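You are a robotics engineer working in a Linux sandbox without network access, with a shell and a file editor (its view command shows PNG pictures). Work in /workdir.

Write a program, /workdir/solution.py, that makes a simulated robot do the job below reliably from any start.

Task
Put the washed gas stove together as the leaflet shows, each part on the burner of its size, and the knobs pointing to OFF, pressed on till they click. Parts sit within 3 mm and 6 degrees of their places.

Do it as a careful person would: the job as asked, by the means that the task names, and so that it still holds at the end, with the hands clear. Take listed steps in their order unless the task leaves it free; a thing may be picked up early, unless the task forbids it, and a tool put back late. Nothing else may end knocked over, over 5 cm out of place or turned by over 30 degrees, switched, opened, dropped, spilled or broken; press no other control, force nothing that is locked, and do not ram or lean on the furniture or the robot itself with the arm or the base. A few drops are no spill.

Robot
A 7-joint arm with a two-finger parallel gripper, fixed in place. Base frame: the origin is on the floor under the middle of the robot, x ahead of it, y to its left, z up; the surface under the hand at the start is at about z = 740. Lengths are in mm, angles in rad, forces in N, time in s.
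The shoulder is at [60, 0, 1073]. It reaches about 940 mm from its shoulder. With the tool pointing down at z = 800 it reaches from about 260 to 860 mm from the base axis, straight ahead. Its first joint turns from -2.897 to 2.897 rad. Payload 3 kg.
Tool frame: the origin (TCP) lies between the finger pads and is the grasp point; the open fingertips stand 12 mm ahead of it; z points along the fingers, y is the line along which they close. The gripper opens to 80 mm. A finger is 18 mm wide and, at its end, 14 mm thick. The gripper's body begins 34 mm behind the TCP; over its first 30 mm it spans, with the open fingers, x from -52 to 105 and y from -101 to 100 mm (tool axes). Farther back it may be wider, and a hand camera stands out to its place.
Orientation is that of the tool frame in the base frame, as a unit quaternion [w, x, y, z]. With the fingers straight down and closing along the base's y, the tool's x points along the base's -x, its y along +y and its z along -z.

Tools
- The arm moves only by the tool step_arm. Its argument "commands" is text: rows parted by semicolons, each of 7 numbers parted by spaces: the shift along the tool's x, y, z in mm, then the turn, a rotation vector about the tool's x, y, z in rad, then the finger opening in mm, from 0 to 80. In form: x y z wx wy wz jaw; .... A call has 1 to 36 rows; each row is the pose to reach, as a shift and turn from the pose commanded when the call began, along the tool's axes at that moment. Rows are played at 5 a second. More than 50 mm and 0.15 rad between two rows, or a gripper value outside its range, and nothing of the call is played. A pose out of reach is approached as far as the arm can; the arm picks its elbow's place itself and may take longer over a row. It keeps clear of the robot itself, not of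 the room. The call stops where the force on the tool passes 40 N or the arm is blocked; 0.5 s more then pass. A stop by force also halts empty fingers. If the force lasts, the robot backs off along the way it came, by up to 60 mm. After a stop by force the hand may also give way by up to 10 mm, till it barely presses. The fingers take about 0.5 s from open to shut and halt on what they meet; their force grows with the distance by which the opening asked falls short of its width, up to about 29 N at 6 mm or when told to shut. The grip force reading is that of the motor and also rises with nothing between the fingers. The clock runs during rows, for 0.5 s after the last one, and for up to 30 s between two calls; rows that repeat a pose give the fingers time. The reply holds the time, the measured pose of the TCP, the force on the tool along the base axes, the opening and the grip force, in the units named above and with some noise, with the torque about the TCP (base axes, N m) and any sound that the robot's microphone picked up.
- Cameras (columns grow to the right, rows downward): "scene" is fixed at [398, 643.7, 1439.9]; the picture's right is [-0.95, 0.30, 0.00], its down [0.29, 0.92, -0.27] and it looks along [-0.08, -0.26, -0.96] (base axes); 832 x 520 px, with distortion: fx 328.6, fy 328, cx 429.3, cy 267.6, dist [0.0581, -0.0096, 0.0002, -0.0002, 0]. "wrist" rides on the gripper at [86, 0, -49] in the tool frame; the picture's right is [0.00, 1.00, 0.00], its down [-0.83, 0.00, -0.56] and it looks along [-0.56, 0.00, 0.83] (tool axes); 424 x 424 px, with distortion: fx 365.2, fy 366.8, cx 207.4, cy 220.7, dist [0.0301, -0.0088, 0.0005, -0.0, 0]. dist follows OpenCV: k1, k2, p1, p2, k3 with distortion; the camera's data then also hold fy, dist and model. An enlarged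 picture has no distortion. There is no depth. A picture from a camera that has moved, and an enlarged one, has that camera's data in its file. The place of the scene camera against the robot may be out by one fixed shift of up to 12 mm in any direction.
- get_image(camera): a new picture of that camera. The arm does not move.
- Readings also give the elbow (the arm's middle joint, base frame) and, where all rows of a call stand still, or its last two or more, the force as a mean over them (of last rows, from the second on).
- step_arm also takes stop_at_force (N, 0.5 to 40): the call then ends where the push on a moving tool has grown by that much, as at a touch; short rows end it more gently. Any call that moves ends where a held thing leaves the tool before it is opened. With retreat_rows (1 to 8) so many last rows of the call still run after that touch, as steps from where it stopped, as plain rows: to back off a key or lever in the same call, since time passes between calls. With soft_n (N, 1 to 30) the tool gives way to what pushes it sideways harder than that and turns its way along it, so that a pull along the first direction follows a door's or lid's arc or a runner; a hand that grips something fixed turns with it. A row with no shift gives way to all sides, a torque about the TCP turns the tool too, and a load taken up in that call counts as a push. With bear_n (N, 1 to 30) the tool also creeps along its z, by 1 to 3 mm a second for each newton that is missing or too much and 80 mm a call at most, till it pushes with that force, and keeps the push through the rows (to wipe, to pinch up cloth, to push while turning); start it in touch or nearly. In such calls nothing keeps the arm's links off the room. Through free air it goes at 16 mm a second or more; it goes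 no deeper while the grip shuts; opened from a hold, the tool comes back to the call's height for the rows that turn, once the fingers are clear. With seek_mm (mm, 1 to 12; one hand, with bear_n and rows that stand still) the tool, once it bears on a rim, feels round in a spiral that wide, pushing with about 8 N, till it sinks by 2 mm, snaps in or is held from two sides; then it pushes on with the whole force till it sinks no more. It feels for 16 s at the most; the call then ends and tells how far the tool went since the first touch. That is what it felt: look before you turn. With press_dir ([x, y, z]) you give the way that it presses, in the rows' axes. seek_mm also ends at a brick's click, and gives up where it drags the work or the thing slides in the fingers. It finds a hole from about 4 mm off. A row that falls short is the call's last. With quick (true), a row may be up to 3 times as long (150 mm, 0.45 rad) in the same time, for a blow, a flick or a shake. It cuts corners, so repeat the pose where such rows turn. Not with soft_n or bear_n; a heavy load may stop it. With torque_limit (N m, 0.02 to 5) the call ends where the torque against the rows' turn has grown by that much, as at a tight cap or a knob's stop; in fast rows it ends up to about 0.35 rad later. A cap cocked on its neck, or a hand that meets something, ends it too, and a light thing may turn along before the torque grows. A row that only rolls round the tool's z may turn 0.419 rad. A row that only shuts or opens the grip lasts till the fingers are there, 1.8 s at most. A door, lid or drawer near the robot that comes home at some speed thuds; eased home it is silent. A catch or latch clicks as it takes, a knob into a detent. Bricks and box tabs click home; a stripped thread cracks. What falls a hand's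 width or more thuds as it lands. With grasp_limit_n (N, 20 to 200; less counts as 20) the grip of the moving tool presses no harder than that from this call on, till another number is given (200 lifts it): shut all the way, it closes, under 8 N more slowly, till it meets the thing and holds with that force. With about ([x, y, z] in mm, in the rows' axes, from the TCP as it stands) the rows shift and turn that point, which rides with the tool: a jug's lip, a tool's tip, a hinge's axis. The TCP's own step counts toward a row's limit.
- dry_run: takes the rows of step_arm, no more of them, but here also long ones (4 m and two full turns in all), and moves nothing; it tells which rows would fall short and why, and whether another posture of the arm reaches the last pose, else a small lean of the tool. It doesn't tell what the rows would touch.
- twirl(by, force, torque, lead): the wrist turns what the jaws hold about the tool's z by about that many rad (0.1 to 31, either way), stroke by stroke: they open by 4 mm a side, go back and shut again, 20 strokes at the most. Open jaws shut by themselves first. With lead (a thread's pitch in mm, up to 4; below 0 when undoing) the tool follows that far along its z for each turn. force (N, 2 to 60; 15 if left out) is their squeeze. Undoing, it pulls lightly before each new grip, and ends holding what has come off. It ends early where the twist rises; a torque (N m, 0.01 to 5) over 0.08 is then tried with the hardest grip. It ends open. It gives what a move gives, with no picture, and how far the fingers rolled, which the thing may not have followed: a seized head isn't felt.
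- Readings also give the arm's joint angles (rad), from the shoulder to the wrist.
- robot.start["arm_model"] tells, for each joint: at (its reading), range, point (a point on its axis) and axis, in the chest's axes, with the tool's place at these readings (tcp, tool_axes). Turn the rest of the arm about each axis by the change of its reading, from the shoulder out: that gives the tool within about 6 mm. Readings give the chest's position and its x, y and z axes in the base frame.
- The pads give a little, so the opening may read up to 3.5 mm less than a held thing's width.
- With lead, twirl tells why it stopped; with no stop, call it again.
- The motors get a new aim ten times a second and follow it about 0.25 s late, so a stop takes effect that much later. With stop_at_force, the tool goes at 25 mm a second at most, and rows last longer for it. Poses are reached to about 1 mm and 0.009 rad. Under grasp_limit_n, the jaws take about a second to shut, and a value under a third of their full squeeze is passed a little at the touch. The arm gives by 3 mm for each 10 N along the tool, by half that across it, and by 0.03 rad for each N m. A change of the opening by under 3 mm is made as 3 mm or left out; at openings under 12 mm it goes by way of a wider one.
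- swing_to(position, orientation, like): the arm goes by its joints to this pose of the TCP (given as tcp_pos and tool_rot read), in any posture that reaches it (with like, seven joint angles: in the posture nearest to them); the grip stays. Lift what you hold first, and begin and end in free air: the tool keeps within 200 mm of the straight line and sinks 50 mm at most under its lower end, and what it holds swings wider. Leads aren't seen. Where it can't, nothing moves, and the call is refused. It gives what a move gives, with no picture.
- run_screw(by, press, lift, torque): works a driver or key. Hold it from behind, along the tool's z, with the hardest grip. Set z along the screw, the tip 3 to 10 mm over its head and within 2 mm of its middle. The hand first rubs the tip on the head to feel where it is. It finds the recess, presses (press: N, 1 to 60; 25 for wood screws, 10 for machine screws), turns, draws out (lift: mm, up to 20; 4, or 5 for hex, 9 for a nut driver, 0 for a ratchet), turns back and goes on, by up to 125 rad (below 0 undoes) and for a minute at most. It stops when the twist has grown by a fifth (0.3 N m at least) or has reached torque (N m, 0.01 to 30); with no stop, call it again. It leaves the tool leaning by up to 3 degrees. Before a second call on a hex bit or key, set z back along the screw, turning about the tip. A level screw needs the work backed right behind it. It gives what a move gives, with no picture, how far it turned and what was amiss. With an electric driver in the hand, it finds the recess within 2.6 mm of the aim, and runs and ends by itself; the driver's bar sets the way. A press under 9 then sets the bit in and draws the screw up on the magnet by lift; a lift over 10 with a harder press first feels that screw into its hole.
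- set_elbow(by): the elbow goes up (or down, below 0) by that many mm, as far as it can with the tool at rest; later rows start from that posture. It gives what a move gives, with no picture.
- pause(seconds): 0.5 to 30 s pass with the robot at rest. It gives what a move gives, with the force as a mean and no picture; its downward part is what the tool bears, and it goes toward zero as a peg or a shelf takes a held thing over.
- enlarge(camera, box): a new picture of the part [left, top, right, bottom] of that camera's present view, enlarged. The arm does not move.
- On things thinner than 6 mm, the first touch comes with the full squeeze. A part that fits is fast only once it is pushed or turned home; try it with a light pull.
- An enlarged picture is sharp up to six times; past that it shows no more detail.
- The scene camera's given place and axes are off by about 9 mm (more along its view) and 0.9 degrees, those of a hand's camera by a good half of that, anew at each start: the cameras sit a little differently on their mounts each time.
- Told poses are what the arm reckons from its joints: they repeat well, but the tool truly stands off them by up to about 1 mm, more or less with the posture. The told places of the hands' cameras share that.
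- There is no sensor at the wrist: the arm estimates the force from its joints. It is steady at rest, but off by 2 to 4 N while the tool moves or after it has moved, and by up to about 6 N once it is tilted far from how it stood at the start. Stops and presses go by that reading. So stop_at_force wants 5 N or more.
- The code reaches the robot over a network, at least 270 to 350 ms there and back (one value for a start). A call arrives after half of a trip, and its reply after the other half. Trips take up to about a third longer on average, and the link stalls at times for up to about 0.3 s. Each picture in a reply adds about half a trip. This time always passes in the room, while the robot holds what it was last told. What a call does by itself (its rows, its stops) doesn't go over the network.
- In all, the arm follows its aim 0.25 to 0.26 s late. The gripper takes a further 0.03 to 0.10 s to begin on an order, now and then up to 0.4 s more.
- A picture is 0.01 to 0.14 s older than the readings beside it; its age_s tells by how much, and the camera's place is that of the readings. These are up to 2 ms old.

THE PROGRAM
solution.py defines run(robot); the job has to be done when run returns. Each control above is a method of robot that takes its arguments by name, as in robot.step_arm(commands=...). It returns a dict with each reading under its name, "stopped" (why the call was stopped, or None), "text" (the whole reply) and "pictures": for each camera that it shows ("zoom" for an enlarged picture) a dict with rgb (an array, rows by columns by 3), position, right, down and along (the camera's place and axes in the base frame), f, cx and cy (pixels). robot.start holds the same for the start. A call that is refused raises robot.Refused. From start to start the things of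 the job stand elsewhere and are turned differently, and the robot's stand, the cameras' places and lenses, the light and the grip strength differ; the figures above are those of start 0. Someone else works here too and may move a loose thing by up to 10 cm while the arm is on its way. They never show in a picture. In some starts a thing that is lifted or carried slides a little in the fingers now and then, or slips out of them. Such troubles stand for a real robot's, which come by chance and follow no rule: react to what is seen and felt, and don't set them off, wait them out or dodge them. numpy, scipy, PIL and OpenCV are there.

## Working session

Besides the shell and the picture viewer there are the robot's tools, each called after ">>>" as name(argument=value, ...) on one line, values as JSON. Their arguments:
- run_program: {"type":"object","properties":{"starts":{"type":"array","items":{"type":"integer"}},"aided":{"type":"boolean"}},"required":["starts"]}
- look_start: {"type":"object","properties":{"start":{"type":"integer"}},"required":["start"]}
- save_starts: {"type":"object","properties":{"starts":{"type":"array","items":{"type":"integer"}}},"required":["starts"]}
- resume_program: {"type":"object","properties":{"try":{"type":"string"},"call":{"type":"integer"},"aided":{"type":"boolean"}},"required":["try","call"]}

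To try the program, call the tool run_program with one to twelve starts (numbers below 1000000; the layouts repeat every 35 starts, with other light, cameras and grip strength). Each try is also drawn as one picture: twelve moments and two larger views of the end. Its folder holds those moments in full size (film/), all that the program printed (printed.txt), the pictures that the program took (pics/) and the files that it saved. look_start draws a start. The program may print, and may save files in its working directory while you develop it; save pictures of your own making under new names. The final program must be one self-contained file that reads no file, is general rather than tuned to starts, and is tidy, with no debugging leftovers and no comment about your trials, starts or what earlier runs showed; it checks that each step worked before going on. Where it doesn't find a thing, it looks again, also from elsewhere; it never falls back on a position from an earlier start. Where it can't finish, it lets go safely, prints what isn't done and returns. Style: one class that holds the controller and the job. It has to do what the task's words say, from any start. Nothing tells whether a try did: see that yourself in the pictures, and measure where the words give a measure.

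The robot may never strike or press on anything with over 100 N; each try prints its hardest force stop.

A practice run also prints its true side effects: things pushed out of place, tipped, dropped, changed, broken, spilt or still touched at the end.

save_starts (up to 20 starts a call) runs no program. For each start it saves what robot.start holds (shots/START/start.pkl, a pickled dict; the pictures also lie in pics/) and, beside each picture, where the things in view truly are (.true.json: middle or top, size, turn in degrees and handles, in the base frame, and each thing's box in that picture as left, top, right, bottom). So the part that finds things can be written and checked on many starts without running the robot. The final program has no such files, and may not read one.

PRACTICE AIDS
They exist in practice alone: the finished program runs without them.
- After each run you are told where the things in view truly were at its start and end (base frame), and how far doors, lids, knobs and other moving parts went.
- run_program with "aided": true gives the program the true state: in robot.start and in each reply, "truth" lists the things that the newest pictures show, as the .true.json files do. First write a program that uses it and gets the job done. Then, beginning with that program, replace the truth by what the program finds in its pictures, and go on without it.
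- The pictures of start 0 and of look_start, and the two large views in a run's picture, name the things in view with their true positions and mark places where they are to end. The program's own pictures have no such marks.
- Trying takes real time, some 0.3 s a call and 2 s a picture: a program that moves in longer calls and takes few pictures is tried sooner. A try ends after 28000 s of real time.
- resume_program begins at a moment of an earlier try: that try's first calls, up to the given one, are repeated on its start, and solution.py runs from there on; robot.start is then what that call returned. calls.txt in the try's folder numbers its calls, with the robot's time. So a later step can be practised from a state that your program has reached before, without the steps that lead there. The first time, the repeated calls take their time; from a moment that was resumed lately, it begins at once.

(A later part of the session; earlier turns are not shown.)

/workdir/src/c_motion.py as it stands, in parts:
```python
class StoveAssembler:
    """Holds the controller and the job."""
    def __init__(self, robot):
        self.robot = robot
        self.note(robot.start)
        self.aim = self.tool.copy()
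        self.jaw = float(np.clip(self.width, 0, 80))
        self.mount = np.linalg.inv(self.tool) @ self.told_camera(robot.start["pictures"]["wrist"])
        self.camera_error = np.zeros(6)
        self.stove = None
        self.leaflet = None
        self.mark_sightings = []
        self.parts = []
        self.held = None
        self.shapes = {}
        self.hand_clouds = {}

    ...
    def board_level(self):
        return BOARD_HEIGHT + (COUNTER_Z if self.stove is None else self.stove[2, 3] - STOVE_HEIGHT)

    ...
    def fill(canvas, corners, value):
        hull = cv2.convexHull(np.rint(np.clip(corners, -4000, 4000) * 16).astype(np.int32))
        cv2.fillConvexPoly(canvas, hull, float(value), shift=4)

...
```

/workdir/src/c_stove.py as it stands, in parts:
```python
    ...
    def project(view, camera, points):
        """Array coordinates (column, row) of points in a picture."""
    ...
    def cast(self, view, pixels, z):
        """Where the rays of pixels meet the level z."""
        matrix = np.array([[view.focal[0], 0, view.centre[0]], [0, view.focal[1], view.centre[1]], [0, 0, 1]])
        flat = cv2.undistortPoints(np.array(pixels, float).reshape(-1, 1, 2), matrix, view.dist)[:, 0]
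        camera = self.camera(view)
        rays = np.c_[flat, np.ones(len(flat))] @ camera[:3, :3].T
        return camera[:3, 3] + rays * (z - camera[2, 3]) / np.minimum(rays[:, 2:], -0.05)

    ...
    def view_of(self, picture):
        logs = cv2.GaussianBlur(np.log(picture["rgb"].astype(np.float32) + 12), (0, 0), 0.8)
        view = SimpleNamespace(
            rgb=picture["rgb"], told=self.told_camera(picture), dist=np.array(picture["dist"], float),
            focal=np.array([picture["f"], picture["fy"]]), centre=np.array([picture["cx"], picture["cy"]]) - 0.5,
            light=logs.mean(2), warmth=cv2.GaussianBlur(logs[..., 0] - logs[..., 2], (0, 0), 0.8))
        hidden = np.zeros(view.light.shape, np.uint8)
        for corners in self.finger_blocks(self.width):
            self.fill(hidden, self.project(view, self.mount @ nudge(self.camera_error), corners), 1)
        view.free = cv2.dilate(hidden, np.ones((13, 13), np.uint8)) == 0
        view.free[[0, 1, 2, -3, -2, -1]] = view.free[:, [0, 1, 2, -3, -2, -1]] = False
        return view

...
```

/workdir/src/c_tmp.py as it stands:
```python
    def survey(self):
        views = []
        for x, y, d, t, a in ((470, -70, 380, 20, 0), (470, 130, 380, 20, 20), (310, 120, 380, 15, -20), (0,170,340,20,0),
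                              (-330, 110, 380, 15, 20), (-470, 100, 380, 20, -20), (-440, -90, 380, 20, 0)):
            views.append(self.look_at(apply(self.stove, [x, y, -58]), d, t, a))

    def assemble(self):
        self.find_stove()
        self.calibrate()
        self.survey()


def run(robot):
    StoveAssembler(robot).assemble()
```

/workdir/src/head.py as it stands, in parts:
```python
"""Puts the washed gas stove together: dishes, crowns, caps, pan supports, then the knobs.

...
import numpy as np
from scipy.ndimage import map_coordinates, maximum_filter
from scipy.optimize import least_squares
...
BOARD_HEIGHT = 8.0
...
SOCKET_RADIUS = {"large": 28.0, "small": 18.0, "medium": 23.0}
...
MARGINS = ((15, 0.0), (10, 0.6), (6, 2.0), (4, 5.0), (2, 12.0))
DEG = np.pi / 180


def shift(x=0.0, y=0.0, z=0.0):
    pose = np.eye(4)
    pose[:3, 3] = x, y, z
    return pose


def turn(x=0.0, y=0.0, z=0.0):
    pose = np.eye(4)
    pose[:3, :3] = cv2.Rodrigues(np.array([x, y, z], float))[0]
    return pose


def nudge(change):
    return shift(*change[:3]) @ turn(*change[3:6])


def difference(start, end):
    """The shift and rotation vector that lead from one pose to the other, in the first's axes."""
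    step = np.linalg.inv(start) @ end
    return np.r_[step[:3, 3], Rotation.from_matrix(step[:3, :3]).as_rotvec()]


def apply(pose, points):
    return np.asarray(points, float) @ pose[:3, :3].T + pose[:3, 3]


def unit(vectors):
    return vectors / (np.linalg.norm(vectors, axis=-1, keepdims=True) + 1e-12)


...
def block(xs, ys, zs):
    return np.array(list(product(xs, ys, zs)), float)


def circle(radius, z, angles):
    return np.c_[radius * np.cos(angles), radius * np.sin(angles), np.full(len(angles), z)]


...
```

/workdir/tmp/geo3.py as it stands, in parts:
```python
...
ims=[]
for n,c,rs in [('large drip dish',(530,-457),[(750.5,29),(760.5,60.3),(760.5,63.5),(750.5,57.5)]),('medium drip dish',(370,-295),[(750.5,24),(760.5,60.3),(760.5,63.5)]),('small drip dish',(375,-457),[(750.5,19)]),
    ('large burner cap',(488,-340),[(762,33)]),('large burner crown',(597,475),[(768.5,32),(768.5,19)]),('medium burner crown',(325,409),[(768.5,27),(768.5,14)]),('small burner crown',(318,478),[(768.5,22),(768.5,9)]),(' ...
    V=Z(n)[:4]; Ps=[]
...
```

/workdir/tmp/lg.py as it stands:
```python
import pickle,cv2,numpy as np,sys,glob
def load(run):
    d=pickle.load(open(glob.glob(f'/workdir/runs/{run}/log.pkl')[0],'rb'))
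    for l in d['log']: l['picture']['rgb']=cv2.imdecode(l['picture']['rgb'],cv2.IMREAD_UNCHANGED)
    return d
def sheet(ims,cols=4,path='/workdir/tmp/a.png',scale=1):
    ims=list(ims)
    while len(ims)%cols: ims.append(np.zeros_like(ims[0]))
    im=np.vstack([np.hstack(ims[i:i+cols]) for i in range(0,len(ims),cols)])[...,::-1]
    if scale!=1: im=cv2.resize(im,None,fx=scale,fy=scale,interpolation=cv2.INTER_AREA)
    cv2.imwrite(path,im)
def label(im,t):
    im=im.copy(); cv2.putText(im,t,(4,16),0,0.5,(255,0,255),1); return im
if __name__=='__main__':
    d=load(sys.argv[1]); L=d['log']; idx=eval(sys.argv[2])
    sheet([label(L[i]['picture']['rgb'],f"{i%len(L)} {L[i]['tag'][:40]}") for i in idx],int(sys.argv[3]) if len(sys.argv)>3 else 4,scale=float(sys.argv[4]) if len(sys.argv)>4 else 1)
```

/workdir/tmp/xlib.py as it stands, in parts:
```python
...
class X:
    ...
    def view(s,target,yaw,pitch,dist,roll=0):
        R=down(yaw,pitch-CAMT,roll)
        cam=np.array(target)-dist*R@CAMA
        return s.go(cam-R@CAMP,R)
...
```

```bash
cd /workdir && cat > src/c_shapes.py <<'E'
    # ------------------------------------------------------------------ shapes of the parts

    def shape(self, part):
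        """A part as convex pieces, and as points on its edges. Each point comes with the edge's
        direction, the normals of its two faces, the way out and how the edge shows."""
        if (part.kind, part.size) in self.shapes:
            return self.shapes[part.kind, part.size]
        pieces, edges = [], []
        up = np.array([0.0, 0.0, 1.0])

        def edge(points, direction, face1, face2, out, style):
            edges.append([np.broadcast_to(a, points.shape) for a in (points, direction, face1, face2, out, style)])

        def rim(radius, z, side, lid, style=OUTLINE, flare=0.0):
            angles = np.linspace(0, 2 * np.pi, int(40 + radius), endpoint=False)
            wall = side * (circle(1, 0, angles) - flare * up)
            edge(circle(radius, z, angles), circle(1, 0, angles + np.pi / 2), wall, lid * up, wall + lid * up, style)

        def ring(inner, outer, low, high, styles=(OUTLINE,) * 4):
            for angles in np.arange(0, 360, 20)[:, None] + [0, 10, 20] if inner else [np.arange(0, 360, 10)]:
                pieces.append(np.vstack([circle(r, z, angles * DEG) for r in (inner, outer) for z in (low, high)]))
            for style, (radius, side), (z, lid) in zip(styles, [(outer, 1)] * 2 + [(inner, -1)] * 2,
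                                                       [(high, 1), (low, -1)] * 2):
                if radius and style:
                    rim(radius, z, side, lid, style)

        def bar(*spans, yaw=0.0, style=OUTLINE):
            pose, spans = turn(z=yaw), np.array(spans, float)
            pieces.append(apply(pose, block(*spans)))
            for (i, j, k), a, b in product(((0, 1, 2), (1, 2, 0), (2, 0, 1)), (0, 1), (0, 1)):
                count = int((spans[i, 1] - spans[i, 0]) / (1 if style == PAINT else 3.5))
                if count < 2:
                    continue
                points = np.zeros((count, 3))
                points[:, i] = np.linspace(*spans[i], count + 2)[1:-1]
                points[:, j], points[:, k] = spans[j, a], spans[k, b]
                faces = pose[:3, j] * (2 * a - 1), pose[:3, k] * (2 * b - 1)
                if style != PAINT:
                    edge(apply(pose, points), pose[:3, i], *faces, sum(faces), style)
                elif sum(faces)[2] > 0:
                    edge(apply(pose, points), pose[:3, i], up, up, sum(faces) - up, style)

        radius = self.radius(part)
        if part.kind == "drip dish":
            ring(SOCKET_RADIUS[part.size] + 1, 60, 0, 2.5, (None, None, CREASE, None))
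            ring(59, radius, 2.5, 12, (CREASE, None, None, None))
            rim(60, 12, -1, 1, CREASE, 0.16)
            rim(58.5, 2.5, -1, 1, GROOVE, 0.16)
        elif part.kind == "burner crown":
            ring(radius - 13, radius, 8, 20, (OUTLINE, OUTLINE, CREASE, None))
            ring(radius - 13, radius - 10, 0, 8, (None, OUTLINE, None, OUTLINE))
        elif part.kind == "burner cap":
            ring(0, radius, 6, 11.5)
            ring(0, radius - 15, 0, 6, (None, OUTLINE))
            ring(0, radius / 2, 11.5, 14.5, ())
        elif part.kind == "pan support":
            ring(65, radius, 0, 8)
            for yaw in np.arange(45, 360, 90) * DEG:
                bar((65, radius), (-3, 3), (8, 44), yaw=yaw)
                bar((30, radius), (-3, 3), (44, 54), yaw=yaw)
        else:
            ring(0, radius, 0, 15)
            bar((-5.5, 5.5), (-17, 17), (15, 27))
            bar((-1.3, 1.3), (3, 16.6), (27, 27), style=PAINT)
        points, directions, faces1, faces2, outs, styles = (np.vstack(column) for column in zip(*edges))
        self.shapes[part.kind, part.size] = SimpleNamespace(
            pieces=pieces, corners=np.vstack(pieces), cuts=np.cumsum([len(piece) for piece in pieces])[:-1],
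            points=points, directions=directions, faces=(faces1, faces2), outs=outs, styles=styles[:, 0])
        return self.shapes[part.kind, part.size]

    @staticmethod
    def radius(part):
        if part.kind in ("burner crown", "burner cap"):
            return SOCKET_RADIUS[part.size] + (4 if part.kind == "burner crown" else 5)
        return {"drip dish": 63.5, "pan support": 73.0, "knob": 18.0}[part.kind]

    # ------------------------------------------------------------------ fitting shapes to pictures

    def mask(self, view, part, pose, above=-np.inf):
        """The pixels that a part covers with those of its pieces that reach above a level."""
        shape, covered = self.shape(part), np.zeros(view.free.shape, np.uint8)
        corners = apply(pose, shape.corners)
        pixels = self.project(view, self.camera(view), corners)
        for piece, heights in zip(np.split(pixels, shape.cuts), np.split(corners[:, 2], shape.cuts)):
            if heights.max() > above:
                self.fill(covered, piece, 1)
        return covered > 0

    def clear_of_others(self, view, part, pose):
        """The pixels in which neither the fingers nor a higher part stand before this one."""
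        covered = np.zeros(view.free.shape, bool)
        top = apply(pose, self.shape(part).corners)[:, 2].max()
        for other in self.parts:
            if other is not part and other.pose is not None and np.linalg.norm((other.pose - pose)[:3, 3]) < 200:
                covered |= self.mask(view, other, other.pose, top + 4)
        return view.free & (cv2.dilate(covered.astype(np.uint8), np.ones((5, 5), np.uint8)) == 0)

    def edge_profiles(self, view, free, part, pose, reach):
        """For each edge point in sight, the edges found across it within the reach (mm)."""
        shape, camera = self.shape(part), np.linalg.inv(pose) @ self.camera(view)
        sight = camera[:3, 3] - shape.points
        shown = sum(np.sum(face * sight, 1) > 0 for face in shape.faces)
        pixels, ahead, out = (self.project(view, camera, shape.points + 0.2 * step)
                              for step in (0, shape.directions, shape.outs))
        normals = unit(ahead - pixels) @ [[0, 1], [-1, 0]]
        normals *= np.sign(np.sum(normals * (out - pixels), 1, keepdims=True))

        def test(flags, offset):
            column, row = np.rint(pixels + offset * normals).astype(int).clip(0, len(flags) - 1).T
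            return flags[row, column]

        outline = (shown == 1) & ~test(self.mask(view, part, pose), 2.5) & (shape.styles <= CREASE)
        paint = (shape.styles == PAINT) & (shown == 2)
        crease = ((shape.styles == CREASE) & (shown > 0)) | ((shape.styles == GROOVE) & (shown == 2))
        use = (outline | paint | crease) & test(free, 2) & test(free, -2)
        points, pixels, normals = shape.points[use], pixels[use], normals[use]
        scale = view.focal[0] / np.linalg.norm(camera[:3, 3])
        half = int(2 * (reach * scale + 2.5))
        offsets = np.arange(-half - 2, half + 3) / 2
        where = (pixels[:, None] + offsets[:, None] * normals[:, None]).transpose(2, 0, 1)[::-1]
        light, warmth = (map_coordinates(image, where, order=1, mode="nearest") for image in (view.light, view.warmth))
        light, warmth = light[:, 4:] - light[:, :-4], warmth[:, 4:] - warmth[:, :-4]
        response = (np.abs(light) + np.abs(warmth)) / 0.04
        if part.kind != "drip dish":
            response[outline[use]] = (-warmth / 0.07 if part.kind == "burner crown" else light / 0.13)[outline[use]]
            response[paint[use]] = -light[paint[use]] / 0.13
        before, middle, after = response[:, :-2], response[:, 1:-1], response[:, 2:]
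        peaks = (middle > before) & (middle >= after) & (middle > 0.4)
        offsets = offsets[3:-3] + 0.25 * (after - before) / np.maximum(2 * middle - before - after, 1e-6) * peaks
        strength = peaks * middle ** 2 / (1 + middle ** 2) * np.sqrt(np.abs(middle) / (middle.max(1, initial=1)[:, None]))
        local = (points - camera[:3, 3]) @ camera[:3, :3]
        pull = normals * view.focal / local[:, 2:]
        pull = np.c_[pull, -np.sum(pull * local[:, :2], 1) / local[:, 2]] @ camera[:3, :3].T
        return SimpleNamespace(offsets=offsets, strength=strength, scale=scale, paint=paint[use],
                               found=np.minimum(peaks * middle, 1), slopes=np.c_[pull, np.cross(points, pull)],
                               share=use.sum() / max(1, np.sum(outline | paint | crease)))

    def fit(self, part, guess, views, spread, reach=5.0, frees=None):
        """Draws a guessed pose to the edges in the views. Returns the pose and the share of the
        part's visible edges that were found. The spread is how far each coordinate may be off."""
        frees = frees or [self.clear_of_others(view, part, guess) for view in views]
        pose, stiffness = guess, 25 / np.array(spread, float) ** 2
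        for widths in ((reach, 0.7 * reach, 0.5 * reach), (0.4 * reach, 0.3 * reach, 0.2 * reach), (0.6, 0.4, 0.3)):
            seen = [self.edge_profiles(view, free, part, pose, 1.5 * widths[0]) for view, free in zip(views, frees)]
            if max((s.share for s in seen), default=0) < 0.25:
                return guess, 0.0
            drift, change = difference(guess, pose), np.zeros(6)
            for width in widths:
                normal, right = np.diag(stiffness), -stiffness * drift
                for s in seen:
                    gaps = (s.offsets - (s.slopes @ change)[:, None]) / max(width * s.scale, 0.8)
                    merit = s.strength / (1 + gaps ** 2) ** 1.5
                    chosen = np.arange(len(merit)), merit.argmax(1)
                    weighted = s.slopes.T * merit[chosen] / max(1.0, s.scale / 2) ** 2
                    normal, right = normal + weighted @ s.slopes, right + weighted @ s.offsets[chosen]
                change = np.linalg.solve(normal, right)
            pose = pose @ nudge(change)
        hits = [np.max(s.found * np.exp(-((s.offsets - (s.slopes @ change)[:, None]) / (1.2 + 0.4 * s.scale)) ** 2), 1)
                for s in seen]
        hits, paint = np.concatenate(hits), np.concatenate([s.paint for s in seen])
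        return pose, 0.7 * hits[~paint].mean() + 0.3 * hits[paint if paint.any() else ~paint].mean()

E
python - <<'E'
s=open('/workdir/src/head.py').read()
s=s.replace('DEG = np.pi / 180\n','OUTLINE, CREASE, GROOVE, PAINT = 1, 2, 3, 4\nDEG = np.pi / 180\n')
open('/workdir/src/head.py','w').write(s)
E
cat > build.sh <<'E'
#!/bin/bash
# build.sh [debug|final] [out]
cd /workdir; out=${2:-solution.py}
files="src/head.py src/c_motion.py src/c_stove.py src/c_shapes.py"
[ -f src/c_find.py ] && files="$files src/c_find.py"
if [ -f src/c_job.py ]; then files="$files src/c_job.py"; else files="$files src/c_tmp.py"; fi
[ "$1" = final ] || files="$files src/debug.py"
cat $files > $out
E
chmod +x build.sh; ./build.sh debug tmp/sol.py
cat > tmp/off.py <<'E'
import sys,time; sys.path.insert(0,'/workdir/tmp')
from lg import *
from sol import *
import sol
KIND={'drip dish':'drip dish','burner crown':'burner crown','burner cap':'burner cap','pan support':'pan support','stove knob':'knob'}
HALF={'drip dish':6,'burner crown':10,'burner cap':7.5,'pan support':27,'knob':13.5}
class Rb: start=pickle.load(open('/workdir/shots/0/start.pkl','rb'))
def agent(d,l=None):
    a=StoveAssembler(Rb); a.stove=d['stove']; a.camera_error=d['error']; a.mount=d['log'][0]['mount']; return a
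def mkview(a,l):
    a.width=l['width']; return a.view_of(l['picture'])
def tparts(truth):
    out=[]
    for t in truth:
        for k,v in KIND.items():
            if t['name'].endswith(k):
                size=t['name'].split()[0] if t['name']!=k else None
                pose=shift(*t['centre'])@turn(z=t['yaw']*DEG)@shift(z=-HALF[v])
                out.append(SimpleNamespace(kind=v,size=size,pose=pose,tilt=t['tilt'],t=t))
    return out
def alltruth(start):
    import json; return json.load(open(f'/workdir/shots/{start%35}/pics/000_scene.true.json'))['things']
def overlay(a,view,items,sc=2,crop=None):
    im=cv2.resize(view.rgb,None,fx=sc,fy=sc,interpolation=cv2.INTER_CUBIC)
    im[cv2.resize((~view.free).astype(np.uint8),None,fx=sc,fy=sc,interpolation=0)>0]//=2
    for part,pose in items:
        sh=a.shape(part); cam=np.linalg.inv(pose)@a.camera(view); sight=cam[:3,3]-sh.points
        shown=sum(np.sum(f*sight,1)>0 for f in sh.faces); ok=(shown==1)|((shown==2)&(sh.styles>1))
        for u in a.project(view,cam,sh.points[ok]): cv2.circle(im,(int((u[0]+.5)*sc),int((u[1]+.5)*sc)),0 if sc<2 else 1,(0,255,0),-1)
    return im
def tilt(p): return np.degrees(np.arccos(min(1,p[2,2])))
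def yawof(p): return np.degrees(np.arctan2(p[1,0]-p[0,1],p[0,0]+p[1,1]))
E
cat > tmp/t1.py <<'E'
from off import *
for run in sys.argv[1:]:
    d=load(run); a=agent(d); V=[mkview(a,l) for l in d['log'][-7:]]
    P=tparts(alltruth(int(run.split('start')[1]))); a.parts=P
    for p in P:
        t0=time.time(); g=p.pose@nudge([2,-2,0,0,0,0.05])
        f,q=a.fit(p,g,V,[15,15,4,.1,.1,.3])
        print(f'{p.kind:13}{str(p.size):7} tilt {p.tilt:3} q {q:.2f} d',(apply(f,[0,0,HALF[p.kind]])-p.t['centre']).round(1),f'tilt {tilt(f):.1f} dyaw {yawof(f)-p.t["yaw"]:.1f} {time.time()-t0:.2f}s'); p.pose=f
sheet([overlay(a,V[i],[(p,p.pose) for p in P]) for i in (0,2,5,6)],2)
E
cd tmp; python t1.py 013_start18 012_start19
```

```text
drip dish    large   tilt   0 q 0.79 d [ 0.4  1.5 -1. ] tilt 0.3 dyaw 3.3 0.06s
burner crown large   tilt   0 q 0.83 d [-2.   0.8 -0.5] tilt 0.2 dyaw 3.0 0.06s
burner cap   large   tilt   0 q 0.90 d [-0.1  1.7 -0.8] tilt 1.4 dyaw 2.9 0.05s
pan support  None    tilt   0 q 0.86 d [-2.1  0.1 -1. ] tilt 0.2 dyaw 0.0 0.06s
drip dish    small   tilt   0 q 0.58 d [-1.1  0.2  0.3] tilt 1.4 dyaw 2.8 0.05s
burner crown small   tilt   0 q 0.86 d [-1.8  0.5 -0.4] tilt 1.2 dyaw 2.9 0.06s
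burner cap   small   tilt   0 q 0.89 d [-0.3  2.3 -0.4] tilt 0.8 dyaw 2.8 0.04s
pan support  None    tilt   0 q 0.86 d [-1.9  0.9 -0.5] tilt 0.2 dyaw 0.1 0.06s
drip dish    medium  tilt   0 q 0.89 d [-0.8  1.  -0.1] tilt 0.2 dyaw 2.9 0.03s
burner crown medium  tilt   0 q 0.73 d [-1.   0.8 -0.1] tilt 1.0 dyaw 3.0 0.03s
burner cap   medium  tilt   0 q 0.91 d [-1.   1.6 -0.1] tilt 0.9 dyaw 3.0 0.03s
pan support  None    tilt   0 q 0.86 d [-1.9  0.4 -0.3] tilt 0.7 dyaw 0.2 0.05s
knob         None    tilt   0 q 0.87 d [-1.2  0.1  0.1] tilt 1.2 dyaw 1.2 0.03s
knob         None    tilt  19 q 0.60 d [-0.5  2.3 -2.1] tilt 1.4 dyaw 3.4 0.02s
knob         None    tilt   0 q 0.87 d [ 0.1  2.4 -0.8] tilt 0.3 dyaw 0.9 0.03s
drip dish    large   tilt   0 q 0.78 d [ 1.1  0.1 -0.1] tilt 0.1 dyaw 3.1 0.06s
burner crown large   tilt   0 q 0.82 d [-0.2  0.7  0.2] tilt 0.1 dyaw 2.9 0.08s
burner cap   large   tilt   0 q 0.89 d [0.9 0.1 0.2] tilt 1.6 dyaw 2.9 0.04s
pan support  None    tilt   0 q 0.84 d [-0.3  0.6 -0.2] tilt 0.7 dyaw 0.0 0.04s
drip dish    small   tilt   0 q 0.83 d [ 0.7  0.1 -0.1] tilt 0.3 dyaw 2.9 0.03s
burner crown small   tilt  36 q 0.47 d [-2.4 -1.7 -0.1] tilt 0.4 dyaw 2.8 0.03s
burner cap   small   tilt   0 q 0.87 d [0.7 1.  0. ] tilt 0.9 dyaw 2.8 0.02s
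pan support  None    tilt   0 q 0.82 d [-0.4  0.8 -0.2] tilt 0.3 dyaw -0.0 0.06s
drip dish    medium  tilt   0 q 0.87 d [0.7 0.4 0. ] tilt 0.5 dyaw 3.2 0.05s
burner crown medium  tilt   0 q 0.82 d [ 0.8  0.1 -1.1] tilt 2.3 dyaw 2.8 0.05s
burner cap   medium  tilt   0 q 0.84 d [-0.2  0.3  0.3] tilt 0.8 dyaw 2.9 0.04s
pan support  None    tilt   0 q 0.81 d [-0.   0.4  0.7] tilt 1.5 dyaw 0.1 0.04s
knob         None    tilt   0 q 0.85 d [0.6 1.2 0. ] tilt 0.6 dyaw 0.3 0.02s
knob         None    tilt   0 q 0.83 d [ 0.5  0.5 -0.2] tilt 0.1 dyaw 0.5 0.02s
knob         None    tilt   0 q 0.83 d [0.7 0.4 0.4] tilt 0.4 dyaw 1.6 0.02s
```

View /workdir/tmp/a.png

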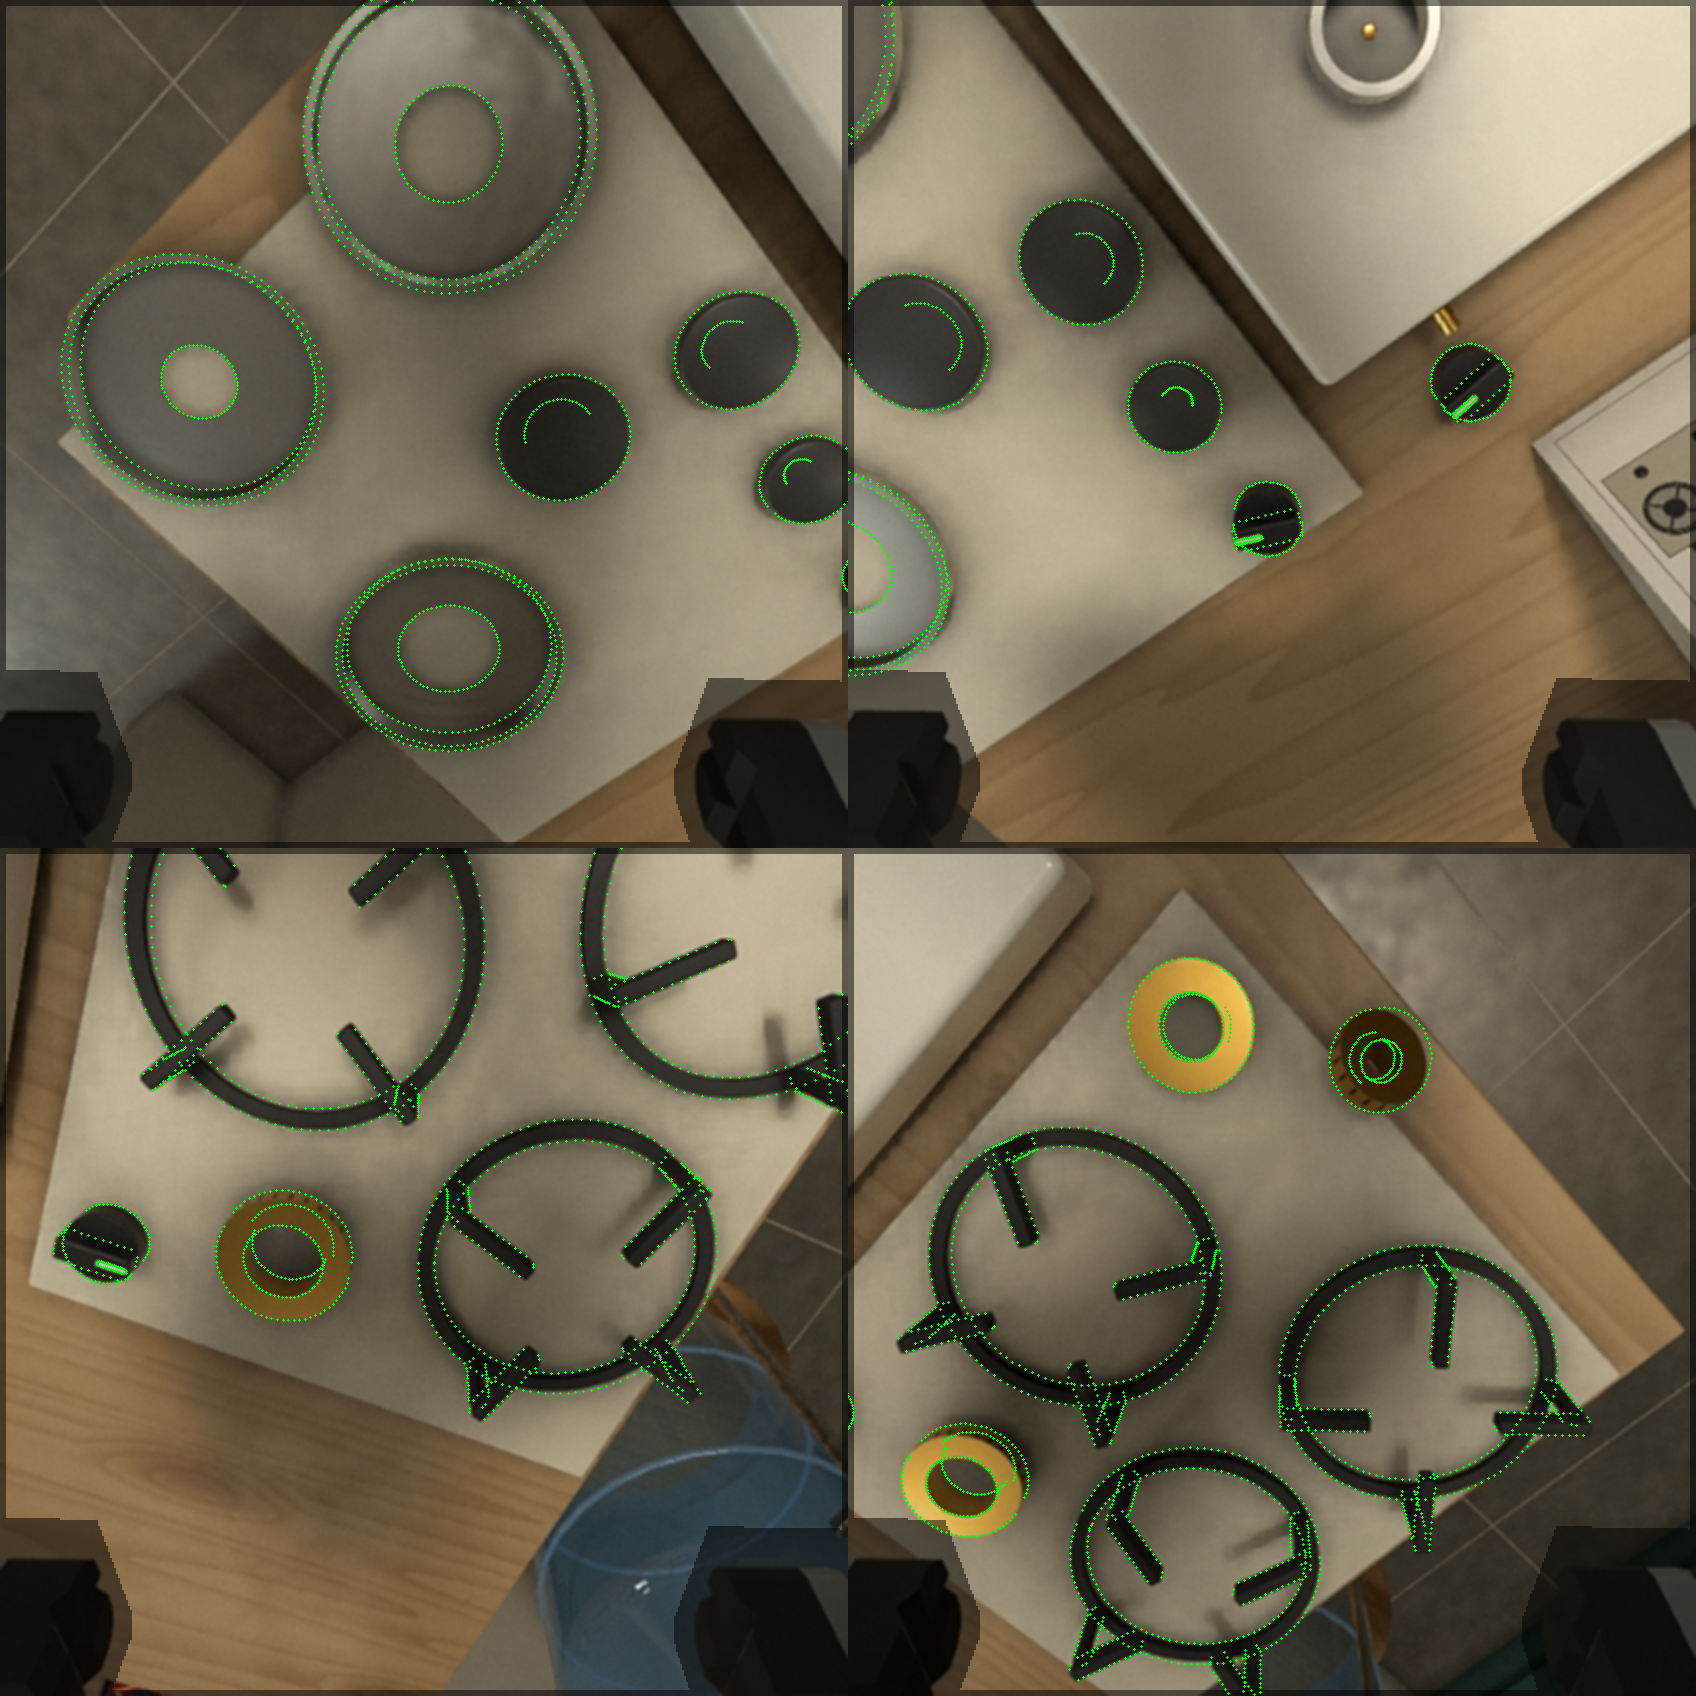

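```bash
cd /workdir && python - <<'E'
s=open('src/c_shapes.py').read()
a=s.index('        where = (pixels[:, None]')
b=s.index('        local = (points - camera[:3, 3])')
s=s[:a]+'''        where = (pixels[:, None] + offsets[:, None] * normals[:, None]).astype(np.float32)
        colours = cv2.remap(view.smooth, where, None, cv2.INTER_LINEAR, borderMode=cv2.BORDER_REPLICATE)
        steepness = np.linalg.norm(colours[:, 4:] - colours[:, :-4], axis=2)
        change = np.log(colours[:, 5:-1] / colours[:, 1:-5])
        light, warmth = change.mean(2), change[..., 0] - change[..., 2]
        contrast = (np.abs(light) + np.abs(warmth)) / 0.04
        if part.kind != "drip dish":
            contrast[outline[use]] = (-warmth / 0.07 if part.kind == "burner crown" else light / 0.13)[outline[use]]
            contrast[paint[use]] = -light[paint[use]] / 0.13
        before, middle, after = steepness[:, :-2], steepness[:, 1:-1], steepness[:, 2:]
        peaks = (middle > before) & (middle >= after) & (contrast > 0.4)
        offsets = offsets[3:-3] + peaks * 0.25 * (after - before) / np.maximum(2 * middle - before - after, 1e-6)
        contrast = contrast * peaks
        strength = contrast ** 2 / (1 + contrast ** 2) * np.sqrt(contrast / contrast.max(1, initial=1)[:, None])
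'''+s[b:]
s=s.replace('found=np.minimum(peaks * middle, 1)','found=np.minimum(contrast, 1)')
s=s.replace('''        points, pixels, normals = shape.points[use]''','''        if use.sum() < 0.15 * np.sum(outline | paint | crease) + 1:
            return None
        points, pixels, normals = shape.points[use]''')
s=s.replace('''            if max((s.share for s in seen), default=0) < 0.25:
''','''            seen = [s for s in seen if s]
            if max((s.share for s in seen), default=0) < 0.25:
''').replace('share=use.sum() / max(1, np.sum(outline | paint | crease)))','share=use.sum() / np.sum(outline | paint | crease))')
open('src/c_shapes.py','w').write(s)
s=open('src/c_stove.py').read()
s=s.replace('''        logs = cv2.GaussianBlur(np.log(picture["rgb"].astype(np.float32) + 12), (0, 0), 0.8)
''','')
s=s.replace('''            light=logs.mean(2), warmth=cv2.GaussianBlur(logs[..., 0] - logs[..., 2], (0, 0), 0.8))
        hidden = np.zeros(view.light.shape, np.uint8)''','''            smooth=cv2.GaussianBlur(picture["rgb"].astype(np.float32) + 12, (0, 0), 0.7))
        hidden = np.zeros(view.rgb.shape[:2], np.uint8)''')
open('src/c_stove.py','w').write(s)
s=open('src/head.py').read()
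s=s.replace('import map_coordinates, maximum_filter','import maximum_filter')
s=s.replace('''DEG = np.pi / 180
''','''KINDS = ("drip dish", "burner crown", "burner cap", "pan support", "knob")
SIZED = KINDS[:3]
MIDDLE = dict(zip(KINDS, (6.0, 13.0, 9.0, 10.0, 13.0)))
GOOD_FIT = 0.6
DEG = np.pi / 180
''')
open('src/head.py','w').write(s)
s=open('src/c_motion.py').read()
s=s.replace('''        self.mark_sightings = []
        self.parts = []
''','''        self.parts = [SimpleNamespace(kind=kind, size=size if kind in SIZED else None, pose=None, burner=None,
                                      in_hand=None) for kind in KINDS for size in BURNERS]
''')
open('src/c_motion.py','w').write(s)
E
cat > src/c_find.py <<'E'
    # ------------------------------------------------------------------ finding the parts

    def plan_view(self, view, z, cell):
        """A picture redrawn from above for things at the level z: the points, the logarithms of
        their colours, and which of them are in sight."""
        middle = self.cast(view, [view.centre], z)[0]
        reach = min(1.05 * np.linalg.norm(middle - self.camera(view)[:3, 3]), 400)
        steps = np.arange(-reach, reach, cell)
        points = middle + np.dstack([*np.meshgrid(steps, steps), np.zeros((len(steps),) * 2)])
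        pixels = self.project(view, self.camera(view), points).astype(np.float32)
        colours = cv2.remap(view.smooth, pixels, None, cv2.INTER_LINEAR, borderMode=cv2.BORDER_REPLICATE)
        return points, np.log(colours), cv2.remap(view.free.astype(np.uint8), pixels, None, cv2.INTER_NEAREST) > 0

    def ground_level(self, points):
        """The level on which things lie at these points; not a number off the work's area."""
        x, y, _ = np.moveaxis(apply(np.linalg.inv(self.stove), points), -1, 0)
        level = np.where((np.abs(x) < 260) & (y > -170) & (y < 100), self.stove[2, 3], self.board_level())
        return np.where((np.abs(x) < 720) & (y > -300) & (y < 330), level, np.nan)

    def round_things(self, view, kind, ground):
        """Places on a level where a view shows the round outline of a kind of part."""
        cell = 1.5
        height = {"drip dish": 12, "pan support": 6, "knob": 10}.get(kind, MIDDLE[kind])
        points, logs, seen = self.plan_view(view, ground + height, cell)
        image = logs[..., 2] - logs[..., 0] if kind == "burner crown" else logs.mean(2)
        dy, dx = np.gradient(cv2.GaussianBlur(image, (0, 0), 0.7))
        slope = seen * (dx + 1j * dy)
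        slope = slope / (np.abs(slope) + {"drip dish": 0.015, "burner crown": 0.04}.get(kind, 0.08))
        order = 2 if kind == "drip dish" else 1
        slope = slope ** order
        places = []
        for size in BURNERS if kind in ("burner crown", "burner cap") else [None]:
            radius = self.radius(SimpleNamespace(kind=kind, size=size)) - 2.5 * (kind == "drip dish")
            steps = np.arange(-int(radius / cell) - 5, int(radius / cell) + 6) * cell
            spoke = steps + 1j * steps[:, None]
            kernel = np.exp(-((np.abs(spoke) - radius) / 2.8) ** 2)
            if kind == "pan support":
                kernel -= np.exp(-((np.abs(spoke) - 65) / 2.8) ** 2)
            kernel = kernel / np.abs(kernel).sum() * np.exp(1j * order * np.angle(spoke))
            score = sum(cv2.filter2D(take(slope).astype(np.float32), -1, take(kernel).astype(np.float32),
                                     borderType=cv2.BORDER_CONSTANT) for take in (np.real, np.imag))
            peaks = (score == maximum_filter(score, 15)) & (score > (0.13 if kind == "drip dish" else 0.2)) & seen
            places += [(value, size, point - [0, 0, height]) for value, point in zip(score[peaks], points[peaks])
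                       if self.ground_level(point) == ground]
        return places

    def looks_right(self, part, pose, views):
        """Whether the colour inside the fitted outline is that of the part."""
        votes = []
        for view in views:
            inside = self.mask(view, part, pose).astype(np.uint8)
            around = (cv2.dilate(inside, np.ones((13, 13), np.uint8)) > inside) & view.free
            inside = (cv2.erode(inside, np.ones((3, 3), np.uint8)) > 0) & view.free
            if inside.sum() > 100 and around.any():
                change = np.log(np.median(view.smooth[inside], 0) / np.percentile(view.smooth[around], 75, axis=0))
                light, warmth = change.mean(), change[0] - change[2]
                votes.append({"drip dish": warmth < 0.2, "burner crown": warmth > 0.15}.get(
                    part.kind, light < -0.35 and warmth < 0.15))
        return bool(votes) and np.mean(votes) >= 0.5

    def views_on(self, point, views):
        pixels = [self.project(view, self.camera(view), point) for view in views]
        return [view for view, pixel in zip(views, pixels) if np.abs(pixel - view.centre).max() < 230]

    def locate(self, part, guess, views, fresh=False):
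        """The best fit near a guess. A part that does not fit well is also tried shifted, turned
        and tipped; for a fresh one, the guess gives no more than the place."""
        views = self.views_on(guess[:3, 3], views)
        if not views:
            return guess, 0.0
        frees = [self.clear_of_others(view, part, guess) for view in views]
        middle = shift(z=MIDDLE[part.kind])

        def best_of(starts, spread):
            return max((self.fit(part, start, views, spread, frees=frees) for start in starts), key=lambda f: f[1])

        def better(old, new, by=0.0):
            return new if new[1] > old[1] + by else old

        steady = (15, 15, 4, 0.04, 0.04, 0.3)
        yaws = {"knob": range(0, 360, 30), "pan support": range(0, 90, 10)}.get(part.kind, [0])
        best = (guess, 0.0) if fresh else best_of([guess], steady)
        if best[1] < 0.75:
            level = shift(*apply(guess, middle[:3, 3])) @ np.linalg.inv(middle)
            best = better(best, best_of([level @ turn(z=yaw * DEG) for yaw in yaws], steady))
        if 0.3 < best[1] < 0.8:
            best = better(best, best_of([shift(*step) @ best[0] for step in
                                         (*circle(3.5, 0, np.arange(6) * np.pi / 3), (0, 0, -BOARD_HEIGHT))], steady))
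        if 0.3 < best[1] < 0.78:
            tip = 0.15 if self.radius(part) > 50 else 0.45
            tipped = best_of([best[0] @ middle @ turn(*axis) @ np.linalg.inv(middle)
                              for axis in circle(tip, 0, np.arange(8) * np.pi / 4)], (15, 15, 8, 0.4, 0.4, 0.4))
            best = better(best, better(tipped, best_of([tipped[0]], (15, 15, 8, 0.4, 0.4, 0.4))), 0.06)
        return best

    def identify(self, views, kinds=KINDS):
        """Finds the loose parts of some kinds that the views show, and notes their poses."""
        found = []
        for kind in kinds:
            places = sorted((place for view in views for ground in (self.board_level(), self.stove[2, 3])
                             for place in self.round_things(view, kind, ground)), key=lambda place: -place[0])
            tried = []
            for _, size, point in places:
                if any(size == other and np.linalg.norm(point - old) < 12 for other, old in tried):
                    continue
                tried.append((size, point))
                for option in BURNERS if kind == "drip dish" else [size]:
                    probe = SimpleNamespace(kind=kind, size=option)
                    if self.looks_right(probe, shift(*point), views):
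                        probe.pose, probe.quality = self.locate(probe, shift(*point), views, fresh=True)
                        if probe.quality > GOOD_FIT and self.looks_right(probe, probe.pose, views):
                            found.append(probe)
        taken = [part for part in self.parts if part.burner]
        for probe in sorted(found, key=lambda probe: -probe.quality):
            def gap(part):
                return np.inf if part.pose is None else np.linalg.norm((part.pose - probe.pose)[:3, 3])

            if any(gap(part) < 0.6 * (self.radius(part) + self.radius(probe)) and (part.kind == probe.kind or not part.burner)
                   for part in taken):
                continue
            alike = [part for part in self.parts if (part.kind, part.size) == (probe.kind, probe.size)
                     and part is not self.held and not any(part is other for other in taken)]
            if alike:
                part = min(alike, key=lambda part: 30 if part.pose is None else gap(part))
                part.pose = probe.pose
                taken.append(part)

E
./build.sh debug tmp/sol.py
cat > tmp/t2.py <<'E'
from off import *
for run in sys.argv[1:]:
    d=load(run); a=agent(d); V=[mkview(a,l) for l in d['log'][-7:]]
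    P=tparts(alltruth(int(run.split('start')[1])))
    calls=[]; old=a.locate
    def loc(part,guess,views,fresh=False):
        t=time.time(); r=old(part,guess,views,fresh); calls.append((part.kind,part.size,r[0],r[1],time.time()-t)); return r
    a.locate=loc
    t0=time.time(); a.identify(V); print(run,f'{time.time()-t0:.1f}s',len(calls),'locates',round(sum(c[4] for c in calls),1))
    for p in P:
        c=[(np.linalg.norm(apply(q.pose,[0,0,HALF[p.kind]])-p.t['centre']),q) for q in a.parts if q.pose is not None and (q.kind,q.size)==(p.kind,p.size)]
        e,q=min(c,key=lambda c:c[0]) if c else (999,None)
        qq=max([c[3] for c in calls if (c[0],c[1])==(p.kind,p.size) and np.linalg.norm((c[2]-p.pose)[:3,3])<15],default=-1)
        dy=0 if q is None else {'knob':(yawof(q.pose)-p.t['yaw']+180)%360-180,'pan support':(yawof(q.pose)-p.t['yaw']+45)%90-45}.get(p.kind,0)
        if e>3 or p.tilt>0 or qq<0.75 or abs(dy)>3 or tilt(q.pose)>3: print(f'  {p.kind:13}{str(p.size):7} tilt {p.tilt:3} q {qq:.2f} err {e:.1f}',f'tilt {tilt(q.pose):.1f} dyaw {dy:.1f}' if q else '')
    bad=[(c[0],c[1],round(c[3],2),apply(np.linalg.inv(a.stove),c[2][:3,3]).round()) for c in calls if c[3]>0.55 and not any((c[0],c[1])==(p.kind,p.size) and np.linalg.norm((c[2]-p.pose)[:3,3])<15 for p in P) and c[0]!='drip dish']
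    wrong=[round(c[3],2) for c in calls if c[0]=='drip dish' and not any((c[0],c[1])==(p.kind,p.size) and np.linalg.norm((c[2]-p.pose)[:3,3])<15 for p in P)]
    print('  false',bad,'wrong dish',sorted(wrong)[-7:])
E
cd tmp; python t2.py 012_start13 012_start19 013_start{3,5,10,15,18,26,27,33}
```

```text
Still running in the background as job /tmp/bash_jobs.1000/bd1df0d489c8 (pid 2364).
```

```bash
cat /tmp/bash_jobs.1000/bd1df0d489c8/stdout /tmp/bash_jobs.1000/bd1df0d489c8/stderr; cat /tmp/bash_jobs.1000/bd1df0d489c8/rc; ps aux | grep t2.py | head -3
```

```text
agent     2501  0.0  0.0   4320  2636 ?        S    06:49   0:00 grep t2.pycat: /tmp/bash_jobs.1000/bd1df0d489c8/rc: No such file or directory
```

```bash
kill -- -$(cat /tmp/bash_jobs.1000/bd1df0d489c8/pid); cd /workdir/tmp; cat > t3.py <<'E'
from off import *
import cProfile,pstats
d=load('012_start19'); a=agent(d); V=[mkview(a,l) for l in d['log'][-7:]]
P=tparts(alltruth(19))
for kind in KINDS:
    t=time.time(); pl=[p for v in V for g in (a.board_level(),a.stove[2,3]) for p in a.round_things(v,kind,g)]
    true=[max([p[0] for p in pl if np.linalg.norm((p[2]-q.pose[:3,3])[:2])<9 and p[1] in (None,q.size)],default=0) for q in P if q.kind==kind]
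    false=sorted([p[0] for p in pl if all(np.linalg.norm((p[2]-q.pose[:3,3])[:2])>15 for q in P if q.kind==kind)])[::-1]
    print(kind,len(pl),f'{time.time()-t:.1f}s','true',np.round(true,2),'false',np.round(false[:12],2),flush=True)
p=P[3]
cProfile.run('a.locate(p,p.pose,V,True)','/tmp/prof'); pstats.Stats('/tmp/prof').sort_stats('tottime').print_stats(8)
E
timeout 200 python t3.py | cut -c1-200
```

```text
drip dish 124 1.2s true [0.61 0.56 0.48] false [0.67 0.6  0.58 0.55 0.53 0.47 0.45 0.32 0.3  0.28 0.28 0.27]
burner crown 60 1.9s true [0.76 0.7  0.76] false [0.36 0.34 0.33 0.32 0.3  0.29 0.29 0.29 0.27 0.27 0.27 0.27]
burner cap 209 1.9s true [0.6  0.59 0.57] false [0.57 0.5  0.5  0.49 0.47 0.45 0.41 0.36 0.36 0.34 0.33 0.33]
pan support 8 1.2s true [0.56 0.58 0.57] false []
knob 121 0.9s true [0.59 0.59 0.49] false [0.61 0.51 0.45 0.37 0.36 0.35 0.35 0.35 0.34 0.33 0.32 0.32]
Tue Dec 29 06:49:44 2026    /tmp/prof

         78768 function calls (78417 primitive calls) in 0.181 seconds

   Ordered by: internal time
   List reduced from 174 to 8 due to restriction <8>

   ncalls  tottime  percall  cumtime  percall filename:lineno(function)
       54    0.027    0.001    0.141    0.003 /workdir/tmp/sol.py:560(edge_profiles)
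     2214    0.019    0.000    0.019    0.000 {method 'reduce' of 'numpy.ufunc' objects}
      223    0.018    0.000    0.024    0.000 /workdir/tmp/sol.py:303(project)
        9    0.014    0.002    0.169    0.019 /workdir/tmp/sol.py:605(fit)
       54    0.008    0.000    0.008    0.000 {remap}
     1404    0.006    0.000    0.021    0.000 /workdir/tmp/sol.py:260(fill)
```

```bash
cd /workdir && python - <<'E'
s=open('src/c_find.py').read()
s=s.replace('(score > (0.13 if kind == "drip dish" else 0.2)) & seen','(score > (0.24 if kind == "drip dish" else 0.3)) & seen')
s=s.replace('''            places += [(value, size, point - [0, 0, height]) for value, point in zip(score[peaks], points[peaks])
                       if self.ground_level(point) == ground]''','''            places += [SimpleNamespace(kind=kind, size=size, pose=shift(*point[:2], ground), score=value)
                       for value, point in zip(score[peaks], points[peaks]) if self.ground_level(point) == ground]''')
a=s.index('    def identify(')
s=s[:a]+'''    def overlap(self, part, other):
        return np.linalg.norm((part.pose - other.pose)[:3, 3]) < 0.6 * (self.radius(part) + self.radius(other))

    def identify(self, views, kinds=KINDS):
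        """Finds the loose parts of some kinds that the views show, and notes their poses."""
        seated = [part for part in self.parts if part.burner]
        places = [place for kind, view, ground in product(kinds, views, (self.board_level(), self.stove[2, 3]))
                  for place in self.round_things(view, kind, ground)]
        found, tried = [], []
        for place in sorted(places, key=lambda place: (place.kind != "pan support", -place.score)):
            if (any(self.overlap(place, probe) for probe in found if probe.quality > 0.75)
                    or any(self.overlap(place, part) for part in seated if part.kind == place.kind)
                    or any((old.kind, old.size) == (place.kind, place.size)
                           and np.abs(old.pose - place.pose).max() < 8 for old in tried)):
                continue
            tried.append(place)
            for size in BURNERS if place.kind == "drip dish" else [place.size]:
                probe = SimpleNamespace(kind=place.kind, size=size)
                if self.looks_right(probe, place.pose, views):
                    probe.pose, probe.quality = self.locate(probe, place.pose, views, fresh=True)
                    if probe.quality > GOOD_FIT and self.looks_right(probe, probe.pose, views):
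                        found.append(probe)
        taken = []
        for probe in sorted(found, key=lambda probe: -probe.quality):
            alike = [part for part in self.parts if (part.kind, part.size) == (probe.kind, probe.size)
                     and not any(part is other for other in (self.held, *seated, *taken))]
            if alike and not any(self.overlap(probe, part) for part in taken):
                part = min(alike, key=lambda part: 30 if part.pose is None else np.abs(part.pose - probe.pose).max())
                part.pose = probe.pose
                taken.append(part)

'''
open('src/c_find.py','w').write(s)
E
./build.sh debug tmp/sol.py; cd tmp; export OMP_NUM_THREADS=1
(timeout 500 python -u t2.py 012_start13 012_start19 013_start{3,5,10} > /tmp/o1 2>&1 &  timeout 500 python -u t2.py 013_start{15,18,26,27,33} > /tmp/o2 2>&1; wait); cat /tmp/o1 /tmp/o2 | sed 's/np.float64//g; s/array//g' | cut -c1-420
```

```text
012_start13 15.1s 45 locates 7.1
  burner crown small   tilt   0 q 0.84 err 1.3 tilt 9.5 dyaw 0.0
  burner crown medium  tilt   0 q 0.80 err 3.3 tilt 13.3 dyaw 0.0
  burner cap   medium  tilt   0 q 0.70 err 1.7 tilt 0.1 dyaw 0.0
  knob         None    tilt  24 q 0.89 err 1.3 tilt 24.3 dyaw -1.2
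  false [] wrong dish [(0.45), (0.65), (0.7), (0.71), (0.74), (0.75), (0.82)]
012_start19 15.1s 37 locates 6.7
  burner crown small   tilt  36 q 0.88 err 4.7 tilt 33.8 dyaw 0.0
  false [] wrong dish [(0.67), (0.69), (0.7), (0.72), (0.75), (0.8)]
013_start3 17.7s 40 locates 8.6
  drip dish    large   tilt   0 q 0.70 err 1.9 tilt 0.3 dyaw 0.0
  drip dish    small   tilt   0 q 0.73 err 1.3 tilt 0.4 dyaw 0.0
  burner crown small   tilt  35 q 0.88 err 5.6 tilt 34.7 dyaw 0.0
  knob         None    tilt   0 q 0.81 err 1.5 tilt 0.3 dyaw -4.7
  knob         None    tilt   0 q 0.82 err 2.5 tilt 0.2 dyaw 3.6
  false [] wrong dish [(0.61), (0.64), (0.65), (0.67), (0.76), (0.79)]
013_start5 14.7s 32 locates 5.1
  burner crown medium  tilt  23 q 0.95 err 3.0 tilt 23.1 dyaw 0.0
  knob         None    tilt   0 q 0.92 err 2.0 tilt 0.2 dyaw -3.4
  false [('burner cap', 'medium', (0.57), ([ 51., 279., -65.]))] wrong dish [(0.68), (0.68), (0.69), (0.76), (0.81), (0.88)]
013_start10 18.6s 44 locates 9.6
  drip dish    small   tilt   0 q 0.71 err 2.4 tilt 4.3 dyaw 0.0
  burner crown small   tilt  29 q 0.98 err 2.7 tilt 29.0 dyaw 0.0
  knob         None    tilt   0 q 0.89 err 1.8 tilt 0.1 dyaw -3.7
  false [] wrong dish [(0.54), (0.6), (0.62), (0.65), (0.73), (0.75), (0.84)]
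013_start15 13.6s 35 locates 5.1
  burner crown medium  tilt   0 q 0.72 err 1.4 tilt 0.5 dyaw 0.0
  knob         None    tilt  17 q 0.87 err 1.2 tilt 18.4 dyaw 2.2
  false [] wrong dish [(0.57), (0.62), (0.66), (0.73), (0.78), (0.85)]
013_start18 15.6s 34 locates 6.3
  knob         None    tilt  19 q 0.91 err 2.7 tilt 19.8 dyaw -0.0
  false [('burner cap', 'medium', (0.57), ([ 98., 273., -64.]))] wrong dish [(0.64), (0.71), (0.75), (0.78), (0.78), (0.83), (0.85)]
013_start26 19.6s 57 locates 11.5
  drip dish    large   tilt   0 q 0.74 err 1.7 tilt 0.1 dyaw 0.0
  burner cap   small   tilt   0 q 0.69 err 1.6 tilt 0.1 dyaw 0.0
  knob         None    tilt   0 q 0.86 err 2.1 tilt 0.3 dyaw 3.7
  false [('burner cap', 'medium', (0.61), ([-31., 293., -56.])), ('burner cap', 'large', (0.57), ([129., 268., -58.]))] wrong dish [(0.57), (0.62), (0.67), (0.67), (0.68), (0.75), (0.8)]
013_start27 16.7s 42 locates 8.0
  burner crown small   tilt   0 q 0.87 err 6.6 tilt 10.1 dyaw 0.0
  knob         None    tilt   0 q 0.86 err 0.6 tilt 0.3 dyaw -5.9
  false [] wrong dish [(0.62), (0.69), (0.73), (0.75), (0.77), (0.85), (0.87)]
013_start33 16.0s 37 locates 6.9
  knob         None    tilt  24 q 0.70 err 3.2 tilt 21.3 dyaw 49.9
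  knob         None    tilt  22 q 0.66 err 3.1 tilt 0.2 dyaw 170.9
  false [('burner cap', 'small', (0.55), ([383., 181., -64.])), ('burner cap', 'small', (0.61), ([272., 168., -62.]))] wrong dish [(0.72), (0.76), (0.76), (0.79), (0.83), (0.85)]
```

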